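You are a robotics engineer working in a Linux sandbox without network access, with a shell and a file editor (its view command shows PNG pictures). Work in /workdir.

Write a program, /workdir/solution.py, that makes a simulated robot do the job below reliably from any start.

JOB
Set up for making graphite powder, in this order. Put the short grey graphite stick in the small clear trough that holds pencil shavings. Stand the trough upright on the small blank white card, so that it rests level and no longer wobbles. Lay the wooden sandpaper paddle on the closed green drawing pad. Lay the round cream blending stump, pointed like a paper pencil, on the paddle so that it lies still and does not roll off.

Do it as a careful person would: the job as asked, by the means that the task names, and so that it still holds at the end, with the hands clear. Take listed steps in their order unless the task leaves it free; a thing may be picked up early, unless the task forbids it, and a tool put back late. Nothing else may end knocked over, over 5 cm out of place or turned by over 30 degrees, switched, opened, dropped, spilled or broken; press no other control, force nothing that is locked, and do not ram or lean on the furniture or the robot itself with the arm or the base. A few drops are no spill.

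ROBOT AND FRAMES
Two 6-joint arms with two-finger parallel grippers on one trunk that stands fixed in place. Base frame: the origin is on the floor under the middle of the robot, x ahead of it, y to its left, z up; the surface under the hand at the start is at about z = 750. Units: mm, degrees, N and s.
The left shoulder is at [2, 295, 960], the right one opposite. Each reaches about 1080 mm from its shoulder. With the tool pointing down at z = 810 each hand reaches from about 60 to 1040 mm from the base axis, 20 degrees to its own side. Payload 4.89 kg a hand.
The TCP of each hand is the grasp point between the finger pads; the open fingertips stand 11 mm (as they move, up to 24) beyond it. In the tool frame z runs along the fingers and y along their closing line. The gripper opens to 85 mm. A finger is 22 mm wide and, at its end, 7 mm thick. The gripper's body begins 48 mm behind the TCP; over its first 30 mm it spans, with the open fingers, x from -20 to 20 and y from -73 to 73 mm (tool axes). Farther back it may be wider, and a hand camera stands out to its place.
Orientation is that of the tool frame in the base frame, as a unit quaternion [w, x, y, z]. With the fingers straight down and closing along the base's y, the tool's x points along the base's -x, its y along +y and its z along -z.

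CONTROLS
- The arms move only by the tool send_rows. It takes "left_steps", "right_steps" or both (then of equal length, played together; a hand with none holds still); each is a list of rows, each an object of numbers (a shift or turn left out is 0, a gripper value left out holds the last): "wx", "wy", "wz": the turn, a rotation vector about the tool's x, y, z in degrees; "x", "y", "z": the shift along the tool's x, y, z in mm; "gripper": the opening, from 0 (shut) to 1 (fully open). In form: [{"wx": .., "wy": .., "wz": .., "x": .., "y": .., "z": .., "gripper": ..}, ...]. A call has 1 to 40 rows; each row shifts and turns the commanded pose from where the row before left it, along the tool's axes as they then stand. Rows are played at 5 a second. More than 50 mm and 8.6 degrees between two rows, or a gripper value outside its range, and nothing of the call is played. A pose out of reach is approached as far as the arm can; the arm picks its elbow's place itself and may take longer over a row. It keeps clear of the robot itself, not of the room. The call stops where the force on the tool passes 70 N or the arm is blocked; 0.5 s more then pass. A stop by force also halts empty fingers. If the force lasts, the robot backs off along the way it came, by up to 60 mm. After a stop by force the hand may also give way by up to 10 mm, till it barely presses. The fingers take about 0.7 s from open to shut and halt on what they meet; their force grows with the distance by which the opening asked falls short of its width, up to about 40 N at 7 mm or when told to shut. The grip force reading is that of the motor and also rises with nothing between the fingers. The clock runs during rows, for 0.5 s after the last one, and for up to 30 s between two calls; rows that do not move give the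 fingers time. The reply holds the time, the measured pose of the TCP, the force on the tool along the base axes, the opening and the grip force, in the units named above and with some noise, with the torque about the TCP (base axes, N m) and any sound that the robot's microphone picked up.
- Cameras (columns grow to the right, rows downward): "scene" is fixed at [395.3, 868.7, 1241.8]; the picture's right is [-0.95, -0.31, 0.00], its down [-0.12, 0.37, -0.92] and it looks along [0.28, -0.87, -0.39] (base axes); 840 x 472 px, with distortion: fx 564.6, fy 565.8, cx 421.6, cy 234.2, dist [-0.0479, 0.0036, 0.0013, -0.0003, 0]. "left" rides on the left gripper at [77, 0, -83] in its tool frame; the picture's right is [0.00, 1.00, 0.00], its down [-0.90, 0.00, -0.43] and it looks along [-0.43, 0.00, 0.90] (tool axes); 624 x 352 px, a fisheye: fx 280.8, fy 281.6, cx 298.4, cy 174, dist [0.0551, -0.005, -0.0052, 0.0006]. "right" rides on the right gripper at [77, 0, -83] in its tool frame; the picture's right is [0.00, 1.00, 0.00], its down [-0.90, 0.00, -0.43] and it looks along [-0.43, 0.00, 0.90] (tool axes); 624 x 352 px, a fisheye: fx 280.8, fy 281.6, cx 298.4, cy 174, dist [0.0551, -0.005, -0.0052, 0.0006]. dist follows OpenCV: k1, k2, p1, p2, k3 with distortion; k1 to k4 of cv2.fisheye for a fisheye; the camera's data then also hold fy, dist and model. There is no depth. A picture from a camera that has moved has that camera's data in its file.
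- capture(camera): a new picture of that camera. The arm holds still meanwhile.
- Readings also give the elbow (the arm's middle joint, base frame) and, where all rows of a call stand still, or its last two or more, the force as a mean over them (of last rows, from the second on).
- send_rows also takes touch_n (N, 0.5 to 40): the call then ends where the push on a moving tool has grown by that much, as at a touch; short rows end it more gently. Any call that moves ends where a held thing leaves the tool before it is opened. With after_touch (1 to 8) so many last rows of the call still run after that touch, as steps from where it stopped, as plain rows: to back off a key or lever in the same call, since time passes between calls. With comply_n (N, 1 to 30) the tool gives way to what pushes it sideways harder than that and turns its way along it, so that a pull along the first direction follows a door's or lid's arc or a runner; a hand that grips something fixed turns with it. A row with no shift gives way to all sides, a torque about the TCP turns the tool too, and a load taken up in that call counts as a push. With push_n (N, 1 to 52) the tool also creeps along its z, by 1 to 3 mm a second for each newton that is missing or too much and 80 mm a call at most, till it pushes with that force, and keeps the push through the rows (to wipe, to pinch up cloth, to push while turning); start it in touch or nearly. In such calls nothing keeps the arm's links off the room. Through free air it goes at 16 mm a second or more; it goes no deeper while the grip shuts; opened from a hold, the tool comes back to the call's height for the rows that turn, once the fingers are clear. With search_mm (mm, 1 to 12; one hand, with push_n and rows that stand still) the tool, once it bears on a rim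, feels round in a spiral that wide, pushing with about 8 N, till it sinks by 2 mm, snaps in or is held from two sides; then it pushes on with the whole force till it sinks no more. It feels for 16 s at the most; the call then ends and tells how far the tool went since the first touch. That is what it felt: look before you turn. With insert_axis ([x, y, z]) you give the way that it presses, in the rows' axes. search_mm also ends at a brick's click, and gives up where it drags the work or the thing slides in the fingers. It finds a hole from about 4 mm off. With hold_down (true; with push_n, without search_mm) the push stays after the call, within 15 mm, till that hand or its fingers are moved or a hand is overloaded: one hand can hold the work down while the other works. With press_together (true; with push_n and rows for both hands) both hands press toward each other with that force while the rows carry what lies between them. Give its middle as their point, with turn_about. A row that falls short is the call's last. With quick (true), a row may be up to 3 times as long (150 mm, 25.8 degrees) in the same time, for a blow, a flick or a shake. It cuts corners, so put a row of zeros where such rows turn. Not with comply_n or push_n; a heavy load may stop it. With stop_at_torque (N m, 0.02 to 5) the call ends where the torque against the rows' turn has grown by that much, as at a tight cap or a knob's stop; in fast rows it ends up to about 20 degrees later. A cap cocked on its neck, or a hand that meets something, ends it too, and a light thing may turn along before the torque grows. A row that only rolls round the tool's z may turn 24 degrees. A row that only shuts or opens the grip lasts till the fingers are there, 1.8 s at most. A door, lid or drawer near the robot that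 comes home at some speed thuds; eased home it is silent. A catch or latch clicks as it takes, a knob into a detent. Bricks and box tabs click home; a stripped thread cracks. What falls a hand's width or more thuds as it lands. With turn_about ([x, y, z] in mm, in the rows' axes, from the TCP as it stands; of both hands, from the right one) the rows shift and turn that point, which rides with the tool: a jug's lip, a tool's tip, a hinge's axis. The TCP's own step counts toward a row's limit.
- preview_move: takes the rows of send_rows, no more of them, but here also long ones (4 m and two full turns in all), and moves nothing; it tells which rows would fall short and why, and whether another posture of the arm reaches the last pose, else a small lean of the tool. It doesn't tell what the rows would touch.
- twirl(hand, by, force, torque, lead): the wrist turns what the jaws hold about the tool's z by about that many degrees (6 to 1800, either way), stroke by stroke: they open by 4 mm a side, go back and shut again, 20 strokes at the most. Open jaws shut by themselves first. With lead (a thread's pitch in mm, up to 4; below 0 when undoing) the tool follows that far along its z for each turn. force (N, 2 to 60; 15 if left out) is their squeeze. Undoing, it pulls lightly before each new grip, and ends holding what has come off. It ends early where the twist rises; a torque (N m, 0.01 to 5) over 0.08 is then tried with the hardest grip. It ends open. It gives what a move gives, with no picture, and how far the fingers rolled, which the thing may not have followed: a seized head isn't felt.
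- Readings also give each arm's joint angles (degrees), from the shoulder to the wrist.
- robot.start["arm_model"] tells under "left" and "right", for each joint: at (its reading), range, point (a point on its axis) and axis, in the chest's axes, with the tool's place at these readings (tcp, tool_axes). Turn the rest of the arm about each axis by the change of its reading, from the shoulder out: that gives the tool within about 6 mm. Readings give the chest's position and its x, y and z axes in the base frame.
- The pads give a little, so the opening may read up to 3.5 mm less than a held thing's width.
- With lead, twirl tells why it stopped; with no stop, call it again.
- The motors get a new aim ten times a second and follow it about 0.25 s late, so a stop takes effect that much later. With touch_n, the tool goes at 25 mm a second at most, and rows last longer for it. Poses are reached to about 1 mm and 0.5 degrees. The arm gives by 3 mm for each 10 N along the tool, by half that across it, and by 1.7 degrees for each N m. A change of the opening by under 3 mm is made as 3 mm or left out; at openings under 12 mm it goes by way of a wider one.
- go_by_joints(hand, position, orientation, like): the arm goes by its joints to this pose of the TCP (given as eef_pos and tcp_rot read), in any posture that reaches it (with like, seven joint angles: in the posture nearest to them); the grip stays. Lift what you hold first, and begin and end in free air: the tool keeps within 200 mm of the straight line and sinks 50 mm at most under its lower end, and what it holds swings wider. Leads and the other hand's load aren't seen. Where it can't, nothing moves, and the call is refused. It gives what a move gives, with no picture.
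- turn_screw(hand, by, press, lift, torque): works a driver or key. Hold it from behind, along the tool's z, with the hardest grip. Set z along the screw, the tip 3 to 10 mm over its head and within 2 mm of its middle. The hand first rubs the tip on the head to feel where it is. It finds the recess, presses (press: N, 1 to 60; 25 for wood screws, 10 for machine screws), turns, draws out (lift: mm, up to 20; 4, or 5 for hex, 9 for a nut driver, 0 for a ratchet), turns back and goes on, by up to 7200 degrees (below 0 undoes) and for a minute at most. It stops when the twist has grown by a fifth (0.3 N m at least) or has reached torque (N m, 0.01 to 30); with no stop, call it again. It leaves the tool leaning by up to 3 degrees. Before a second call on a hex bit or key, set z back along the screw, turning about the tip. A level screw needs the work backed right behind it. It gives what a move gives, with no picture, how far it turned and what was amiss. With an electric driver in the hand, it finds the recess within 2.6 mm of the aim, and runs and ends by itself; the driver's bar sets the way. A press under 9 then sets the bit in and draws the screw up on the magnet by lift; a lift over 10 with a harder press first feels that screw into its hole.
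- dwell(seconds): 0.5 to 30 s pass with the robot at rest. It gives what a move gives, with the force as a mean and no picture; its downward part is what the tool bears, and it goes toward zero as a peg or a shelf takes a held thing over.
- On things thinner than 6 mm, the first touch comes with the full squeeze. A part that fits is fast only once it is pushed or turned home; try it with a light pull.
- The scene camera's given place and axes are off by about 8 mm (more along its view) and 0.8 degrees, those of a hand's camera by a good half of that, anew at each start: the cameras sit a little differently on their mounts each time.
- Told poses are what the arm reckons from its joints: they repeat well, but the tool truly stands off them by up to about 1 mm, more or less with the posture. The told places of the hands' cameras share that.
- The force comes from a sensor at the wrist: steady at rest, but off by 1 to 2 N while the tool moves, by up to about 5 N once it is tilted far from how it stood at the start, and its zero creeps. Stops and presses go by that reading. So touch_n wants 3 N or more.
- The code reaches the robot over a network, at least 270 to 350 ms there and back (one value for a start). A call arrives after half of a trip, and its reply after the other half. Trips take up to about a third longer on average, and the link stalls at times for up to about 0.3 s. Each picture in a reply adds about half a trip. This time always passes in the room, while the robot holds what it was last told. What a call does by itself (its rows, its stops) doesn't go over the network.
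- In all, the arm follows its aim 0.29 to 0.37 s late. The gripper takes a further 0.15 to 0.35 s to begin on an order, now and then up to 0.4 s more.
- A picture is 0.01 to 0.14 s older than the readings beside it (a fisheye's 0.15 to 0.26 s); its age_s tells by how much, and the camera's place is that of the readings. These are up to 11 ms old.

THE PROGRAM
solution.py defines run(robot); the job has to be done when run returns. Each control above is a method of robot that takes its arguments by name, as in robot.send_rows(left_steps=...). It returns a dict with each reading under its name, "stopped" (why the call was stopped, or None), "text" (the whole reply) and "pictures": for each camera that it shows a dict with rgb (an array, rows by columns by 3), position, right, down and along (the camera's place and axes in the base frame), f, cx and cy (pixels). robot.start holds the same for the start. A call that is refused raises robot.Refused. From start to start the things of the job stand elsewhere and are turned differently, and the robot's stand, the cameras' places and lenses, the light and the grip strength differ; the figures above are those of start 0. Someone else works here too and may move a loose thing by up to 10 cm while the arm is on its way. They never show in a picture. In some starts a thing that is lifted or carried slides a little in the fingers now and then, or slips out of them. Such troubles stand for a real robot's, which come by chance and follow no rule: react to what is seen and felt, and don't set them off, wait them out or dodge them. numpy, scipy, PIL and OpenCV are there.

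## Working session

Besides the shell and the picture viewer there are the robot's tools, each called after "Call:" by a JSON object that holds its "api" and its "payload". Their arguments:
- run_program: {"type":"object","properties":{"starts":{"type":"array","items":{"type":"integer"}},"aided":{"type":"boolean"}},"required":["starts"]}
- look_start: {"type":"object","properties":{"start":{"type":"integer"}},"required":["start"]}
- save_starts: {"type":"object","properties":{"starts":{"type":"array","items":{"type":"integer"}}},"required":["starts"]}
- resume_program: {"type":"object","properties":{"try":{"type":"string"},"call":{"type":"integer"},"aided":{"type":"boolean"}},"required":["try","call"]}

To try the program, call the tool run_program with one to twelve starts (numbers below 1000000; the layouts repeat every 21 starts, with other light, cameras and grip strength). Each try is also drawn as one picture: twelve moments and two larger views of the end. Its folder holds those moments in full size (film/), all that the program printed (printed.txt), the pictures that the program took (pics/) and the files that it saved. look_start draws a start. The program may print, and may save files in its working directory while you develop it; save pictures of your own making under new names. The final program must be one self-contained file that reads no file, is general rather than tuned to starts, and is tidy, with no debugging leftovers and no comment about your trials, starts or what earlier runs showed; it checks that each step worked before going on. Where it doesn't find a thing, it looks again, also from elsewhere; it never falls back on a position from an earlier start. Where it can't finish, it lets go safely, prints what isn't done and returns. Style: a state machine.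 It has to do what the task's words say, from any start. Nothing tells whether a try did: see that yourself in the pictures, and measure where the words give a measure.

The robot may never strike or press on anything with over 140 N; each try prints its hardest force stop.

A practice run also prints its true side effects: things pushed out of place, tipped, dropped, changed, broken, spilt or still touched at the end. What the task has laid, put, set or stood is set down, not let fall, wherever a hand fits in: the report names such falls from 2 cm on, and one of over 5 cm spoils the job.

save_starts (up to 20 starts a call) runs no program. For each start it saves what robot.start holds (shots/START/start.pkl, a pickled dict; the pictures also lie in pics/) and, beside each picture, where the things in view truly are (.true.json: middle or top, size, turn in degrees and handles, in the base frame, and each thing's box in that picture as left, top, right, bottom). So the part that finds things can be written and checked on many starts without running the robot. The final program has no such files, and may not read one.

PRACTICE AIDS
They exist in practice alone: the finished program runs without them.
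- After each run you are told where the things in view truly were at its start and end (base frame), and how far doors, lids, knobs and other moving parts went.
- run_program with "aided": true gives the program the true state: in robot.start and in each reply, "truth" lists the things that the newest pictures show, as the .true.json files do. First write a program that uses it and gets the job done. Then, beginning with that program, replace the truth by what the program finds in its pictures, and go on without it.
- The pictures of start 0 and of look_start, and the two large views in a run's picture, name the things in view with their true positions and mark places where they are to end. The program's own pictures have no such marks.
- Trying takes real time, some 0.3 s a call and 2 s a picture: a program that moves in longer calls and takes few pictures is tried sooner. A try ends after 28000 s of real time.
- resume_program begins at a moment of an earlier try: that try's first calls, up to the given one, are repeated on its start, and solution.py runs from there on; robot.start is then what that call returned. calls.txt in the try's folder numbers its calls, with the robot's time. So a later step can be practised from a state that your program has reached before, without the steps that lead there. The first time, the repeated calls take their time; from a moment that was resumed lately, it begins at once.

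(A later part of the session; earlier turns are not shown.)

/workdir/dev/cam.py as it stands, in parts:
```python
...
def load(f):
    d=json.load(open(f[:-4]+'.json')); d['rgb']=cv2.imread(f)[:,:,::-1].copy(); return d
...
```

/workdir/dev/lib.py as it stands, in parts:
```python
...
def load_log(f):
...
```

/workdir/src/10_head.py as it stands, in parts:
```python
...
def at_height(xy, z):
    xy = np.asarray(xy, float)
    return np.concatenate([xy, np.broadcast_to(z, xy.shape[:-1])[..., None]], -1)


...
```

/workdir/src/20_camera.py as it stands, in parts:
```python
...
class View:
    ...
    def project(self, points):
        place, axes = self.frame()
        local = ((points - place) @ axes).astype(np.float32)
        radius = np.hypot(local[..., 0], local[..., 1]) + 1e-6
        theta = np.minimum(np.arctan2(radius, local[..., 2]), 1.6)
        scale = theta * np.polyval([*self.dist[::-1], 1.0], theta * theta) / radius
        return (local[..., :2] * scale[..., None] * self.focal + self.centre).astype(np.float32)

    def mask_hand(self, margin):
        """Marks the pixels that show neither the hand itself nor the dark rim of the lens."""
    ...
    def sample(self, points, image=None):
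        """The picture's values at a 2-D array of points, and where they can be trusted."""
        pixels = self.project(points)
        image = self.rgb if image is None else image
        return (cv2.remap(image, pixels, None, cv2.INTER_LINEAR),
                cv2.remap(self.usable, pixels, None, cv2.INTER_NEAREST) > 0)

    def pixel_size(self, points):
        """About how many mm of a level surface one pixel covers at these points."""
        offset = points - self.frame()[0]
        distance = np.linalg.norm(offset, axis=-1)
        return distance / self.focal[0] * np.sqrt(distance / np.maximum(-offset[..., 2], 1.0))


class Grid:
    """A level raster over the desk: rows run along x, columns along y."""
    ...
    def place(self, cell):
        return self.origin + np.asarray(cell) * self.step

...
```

```bash
cd /workdir; cat > src/50_clutter.py <<'E'


# ---------------------------------------------------------------- what stands on the desk

def disc(radius):
    return cv2.getStructuringElement(cv2.MORPH_ELLIPSE, (2 * int(round(radius)) + 1,) * 2)


def bare_ground(view):
    """The pixels that show the bare desk, which is wide, dark and smooth, and those that show paper."""
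    shade = cv2.GaussianBlur(np.sqrt(view.rgb + 10), (0, 0), 1.2)
    slope = np.sqrt(sum(cv2.Sobel(shade, cv2.CV_32F, *order, scale=1 / 8) ** 2 for order in ((1, 0), (0, 1))).sum(-1))
    r, g, b = cv2.split(shade ** 2 - 10)
    smooth = (slope < 0.14) & (b < 1.15 * r + 6) & (g < 175) & (view.usable > 0)
    labels, count = ndimage.label(cv2.morphologyEx(smooth.astype(np.uint8), cv2.MORPH_OPEN, disc(2)))
    index = np.arange(count + 1)
    size = np.bincount(labels.ravel())
    dark = ndimage.sum_labels(r < 105, labels, index) > 0.4 * size
    desk = ((index > 0) & (size > 1500) & dark)[labels].astype(np.uint8)
    desk = cv2.dilate(cv2.morphologyEx(desk, cv2.MORPH_CLOSE, disc(1)), disc(2))
    paper = cv2.morphologyEx((view.cues["pale"] > 0.5).astype(np.uint8) & view.usable, cv2.MORPH_OPEN, disc(15))
    paper = cv2.dilate(paper, disc(9)) & (view.cues["pale"] > 0.5)
    seam = cv2.dilate(desk, disc(4)) & cv2.dilate(paper, disc(4))
    return desk & view.usable, (paper | seam) & view.usable


class Clutter:
    """The heights of what stands on the desk: space is free where some picture sees ground through it."""

    LEVELS = (2, 7, 13, 20, 28, 38, 50, 65, 85, 110, 140, 190)

    def __init__(self, views):
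        self.grid = Grid(*WORK_AREA, 2.0)
        grounds = [bare_ground(view) for view in views]
        bare = sum(np.where(view.pixel_size(at_height(self.grid.xy, DESK)) < 2.5,
                            view.sample(at_height(self.grid.xy, DESK), desk)[0], 0)
                   for view, (desk, _) in zip(views, grounds)) >= 2
        labels, _ = ndimage.label(ndimage.binary_opening(bare, iterations=5))
        outline = cv2.convexHull(np.argwhere(labels == np.bincount(labels.ravel())[1:].argmax() + 1)[:, ::-1].astype(np.int32))
        self.desk = cv2.fillConvexPoly(np.zeros(self.grid.shape, np.uint8), outline, 1)
        self.heights = np.zeros(self.grid.shape, np.float32)
        cells = np.argwhere(cv2.erode(self.desk, disc(3)))
        for level, above in zip(self.LEVELS, self.LEVELS[1:]):
            free = np.zeros(len(cells), bool)
            for view, (desk, paper) in zip(views, grounds):
                points = at_height(self.grid.place(cells), DESK + level)
                column, row = np.round(view.project(points)).astype(int).clip(0, np.array(desk.shape[::-1]) - 1).T
                free |= ((desk | paper)[row, column] > 0) & (view.pixel_size(points) < 3.0)
            cells = cells[~free]
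            self.heights[tuple(cells.T)] = above
E
cat > dev/t_clutter.py <<'E'
import sys; sys.path.insert(0,'dev')
from lib import *
M=pickle.load(open('dev/mounts.pkl','rb')); ims=[]; ims2=[]
for s in map(int,sys.argv[1:]):
    views,mounts,T=load_log(f'runs/005_start{s}/log.pkl')
    for h in HANDS: mounts[h][:]=M[s][h]
    for v in views: v.mask_hand(2)
    sv=[v for v in views if v.tag in('survey','start')]
    t=time.time(); c=Clutter(sv); print(time.time()-t)
    im=cv2.applyColorMap((np.sqrt(c.heights/190)*255).astype(np.uint8),cv2.COLORMAP_JET); im[c.heights==0]=60; im[c.desk==0]=0; ims.append(im)
    for v in sv[5:9:3]:
        d,p=bare_ground(v); im=v.rgb[...,::-1].copy(); im[d>0,1]+=70; im[p>0,2]-=90; ims2.append(im.clip(0,255).astype(np.uint8))
a=np.vstack([np.hstack(ims[i:i+2]) for i in range(0,len(ims),2)]); cv2.imwrite('view/a.png',a)
cv2.imwrite('view/b.png',np.vstack([np.hstack(ims2[i:i+2]) for i in range(0,len(ims2),2)]))
E
python dev/t_clutter.py 0 1 4 9
```

```text
0.6329889297485352
0.5393962860107422
0.5557429790496826
0.5296449661254883
```

View /workdir/view/a.png

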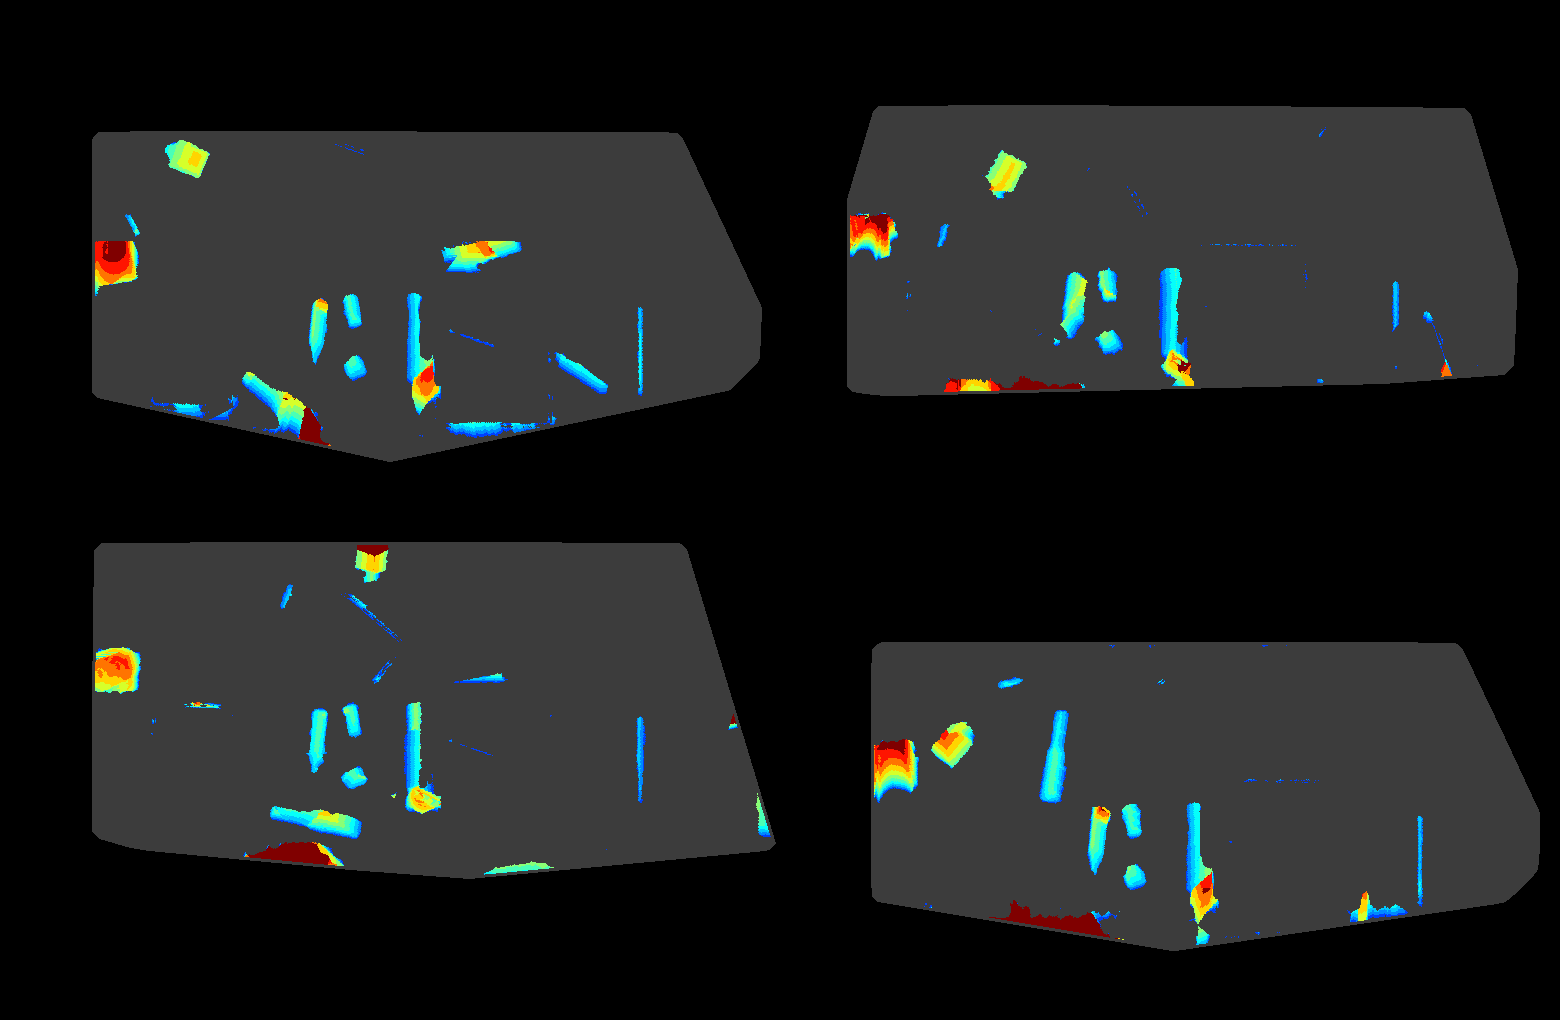

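View /workdir/view/b.png

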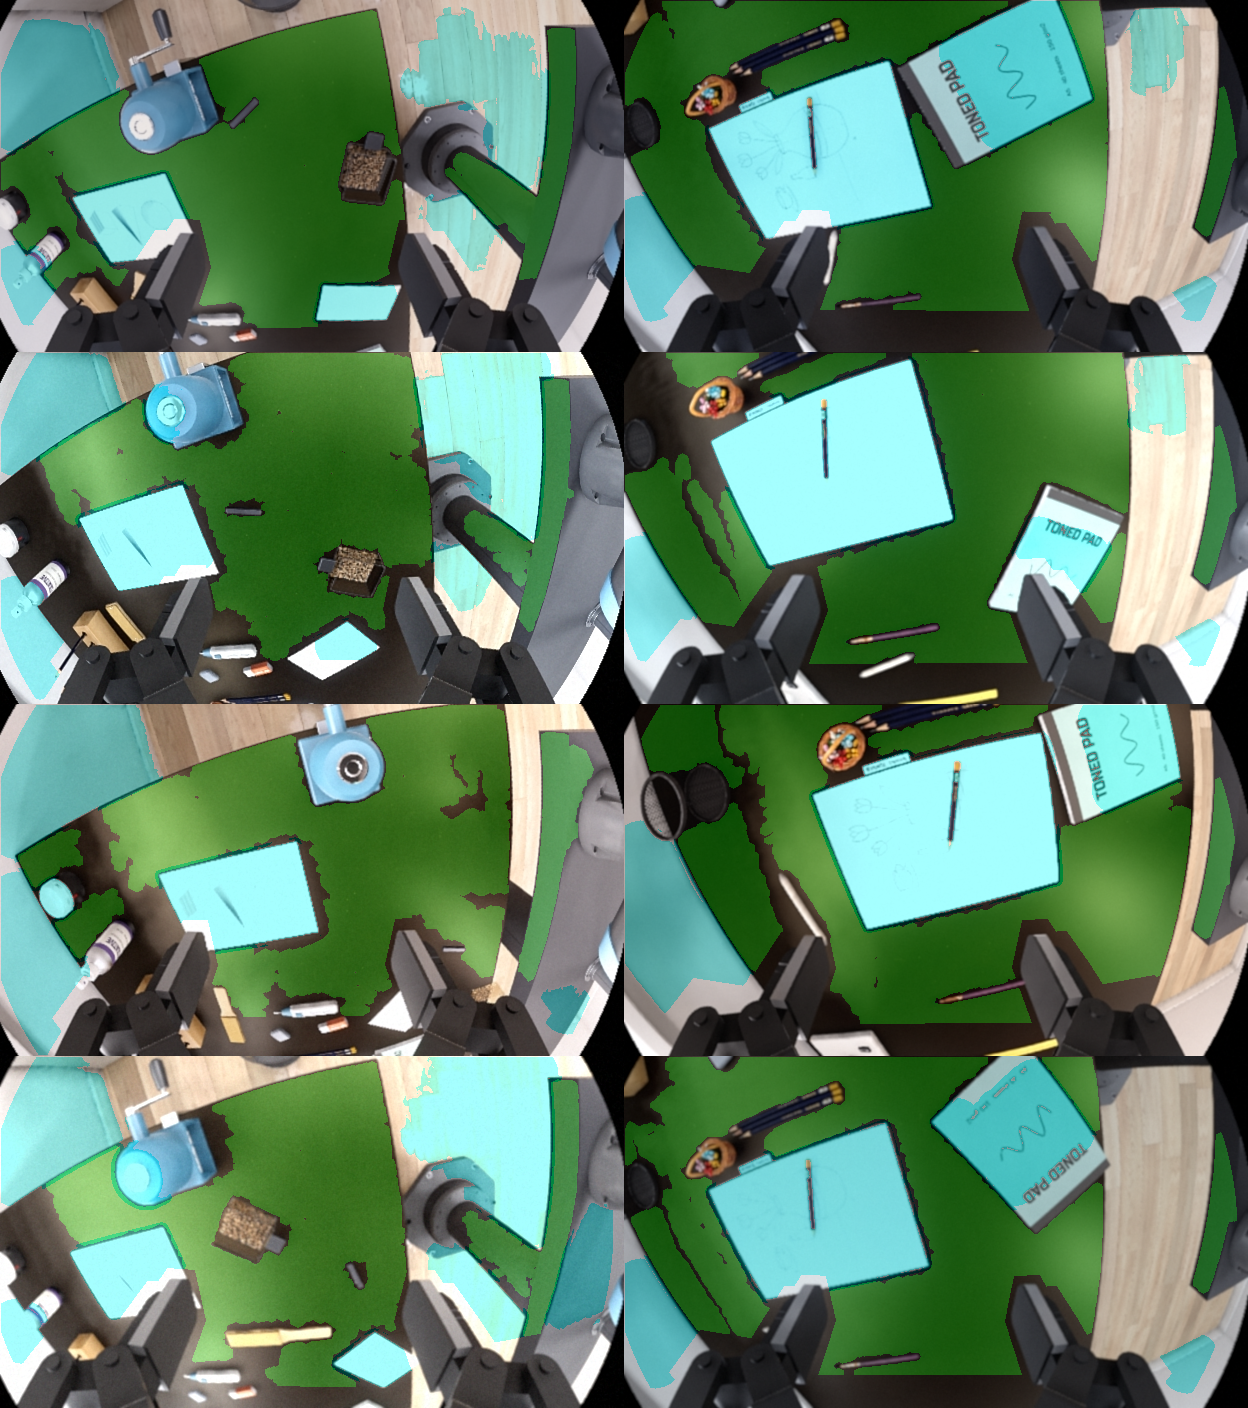

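```bash
cd /workdir; grep -E "^(set|desk|grip|dz|tip)" runs/006_start6/out.txt | cut -c1-330; head -c 1500 runs/006_start6/calls.txt; tail -c 1200 runs/006_start6/printed.txt
```

```text
desk touch right [ 496. -302.  768.    0.    0.    0.] err [ 0.2  0.   6.   0.  -0.1  0. ] stopped in row 7 (right hand): the force on the tool changed by as much as was asked; the commanded pose now lies on the row's line, as far along as the tool got F [0.4, -0.5, 1.2] open 26.4 0.0 t 9.6 {'stopped in row 7 (right hand)': "the
tip z 749.9912287450431
grip 3 -> 6.8 26.8 None F [-0.4, 0.0, 0.3] t 15.6 [ 0.2         0.         -0.36520686]
set right [ 417.  -122.2  776.     1.     0.     0. ] err [0.3 0.4 3.5 0.  0.1 0.1] stopped in row 10 (right hand): the force on the tool changed by as much as was asked; the commanded pose now lies on the row's line, as far along as the tool got F [0.4, -0.6, 0.5] open 6.8 26.9 t 26.2 {'stopped in row 10 (right hand)': "the for
dz 3.534793135324094
grip 14 -> 14.0 0.1 None F [0.1, -0.5, 0.3] t 28.3 [0. 0. 0.]
grip 54 -> 58.0 17.3 None F [0.3, -0.4, 0.5] t 39.9 [-0.80152305 -0.02547594  0.22143295]
set right [592.   60.  781.5 -59.    0.    0. ] err [ 0.3 -0.1  4.3 -0.1  0.2 -0. ] stopped in row 11 (right hand): the force on the tool changed by as much as was asked; the commanded pose now lies on the row's line, as far along as the tool got F [0.5, 0.4, 1.2] open 58.0 17.5 t 51.0 {'stopped in row 11 (right hand)': "the for
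dz 2.3214329463922923
grip 76 -> 76.0 0.0 None F [0.1, 0.0, 0.9] t 53.1 [-0.1  0.   0. ]
grip 28 -> 32.0 17.4 None F [-0.5, -0.2, 0.3] t 67.5 [-0.66792695 -0.81782843 -0.1331761 ]
set right [465. 317. 781.  71.   0.   0.] err [ 0.5  0.2  3.8 -0.1  0.1  0.2] stopped in row 12 (right hand): the force on the tool changed by as much as was asked; the commanded pose now lies on the row's line, as far along as the tool got F [-0.2, 0.0, 0.7] open 32.0 17.8 t 81.1 {'stopped in row 12 (right hand)': "the force on
dz 9.766823899589667
grip 44 -> 44.0 0.0 None F [0.2, 0.1, 0.5] t 83.3 [0. 0. 0.]
grip 7 -> 11.2 17.4 None F [-0.1, -0.1, 0.5] t 99.0 [-0.3  0.2  0.4]
set left [470.8 331.4 791.   71.    0.    0. ] err [ 0.6 -0.1  4.3  0.   0.1 -0.1] stopped in row 11 (left hand): the force on the tool changed by as much as was asked; the commanded pose now lies on the row's line, as far along as the tool got F [0.5, 0.4, 1.0] open 11.2 17.4 t 111.1 {'stopped in row 11 (left hand)': "the force
dz 19.299999999999955
grip 20 -> 20.0 0.0 None F [0.3, 0.2, 0.1] t 114.2 [-1.1 -0.3 -0.1]
1 0.2 s capture
2 0.7 s capture
3 3.3 s send_rows
4 3.6 s capture
5 5.8 s send_rows
6 7.2 s send_rows
7 9.6 s send_rows
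8 10.8 s send_rows
9 12.0 s send_rows
10 13.4 s send_rows
11 13.8 s capture
12 15.6 s send_rows
13 17.0 s send_rows
14 17.3 s capture
15 18.7 s send_rows
16 21.1 s send_rows
17 21.4 s capture
18 23.3 s send_rows
19 26.2 s send_rows
20 26.5 s capture
21 28.3 s send_rows
22 28.6 s capture
23 30.8 s send_rows
24 32.2 s send_rows
25 32.5 s capture
26 34.7 s send_rows
27 36.1 s send_rows
28 37.5 s send_rows
29 37.9 s capture
30 39.9 s send_rows
31 41.3 s send_rows
32 41.6 s capture
33 43.1 s send_rows
34 45.9 s send_rows
35 46.2 s capture
36 48.0 s send_rows
37 51.0 s send_rows
38 51.4 s capture
39 53.1 s send_rows
40 53.5 s capture
41 55.5 s send_rows
42 57.0 s send_rows
43 57.3 s capture
44 62.1 s send_rows
45 63.6 s send_rows
46 65.0 s send_rows
47 65.3 s capture
48 67.5 s send_rows
49 68.9 s send_rows
50 69.2 s capture
51 70.6 s send_rows
52 75.7 s send_rows
53 76.0 s capture
54 77.8 s send_rows
55 81.1 s send_rows
56 81.5 s capture
57 83.3 s send_rows
58 83.6 s capture
59 85.9 s send_rows
60 87.3 s send_rows
61 87.7 s capture
62 92.1 s send_rows
63 94.1 s send_rows
64 95.5 s send_rows
65 96.9 s send_rows
66 97.2 s capture
67 99.0 s send_rows
68 100.5 s send_rows
69 100.8 s capture
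70 102.2 s send_rows
71 106.2 s send_rows
72 106.6 s capture
73 108.1 s send_rows
74 111.1 s send_rows
75 111.5 s capture
76 114.2 s send_rows
77 114.5 s capture
78 116.5 s send_ro
```

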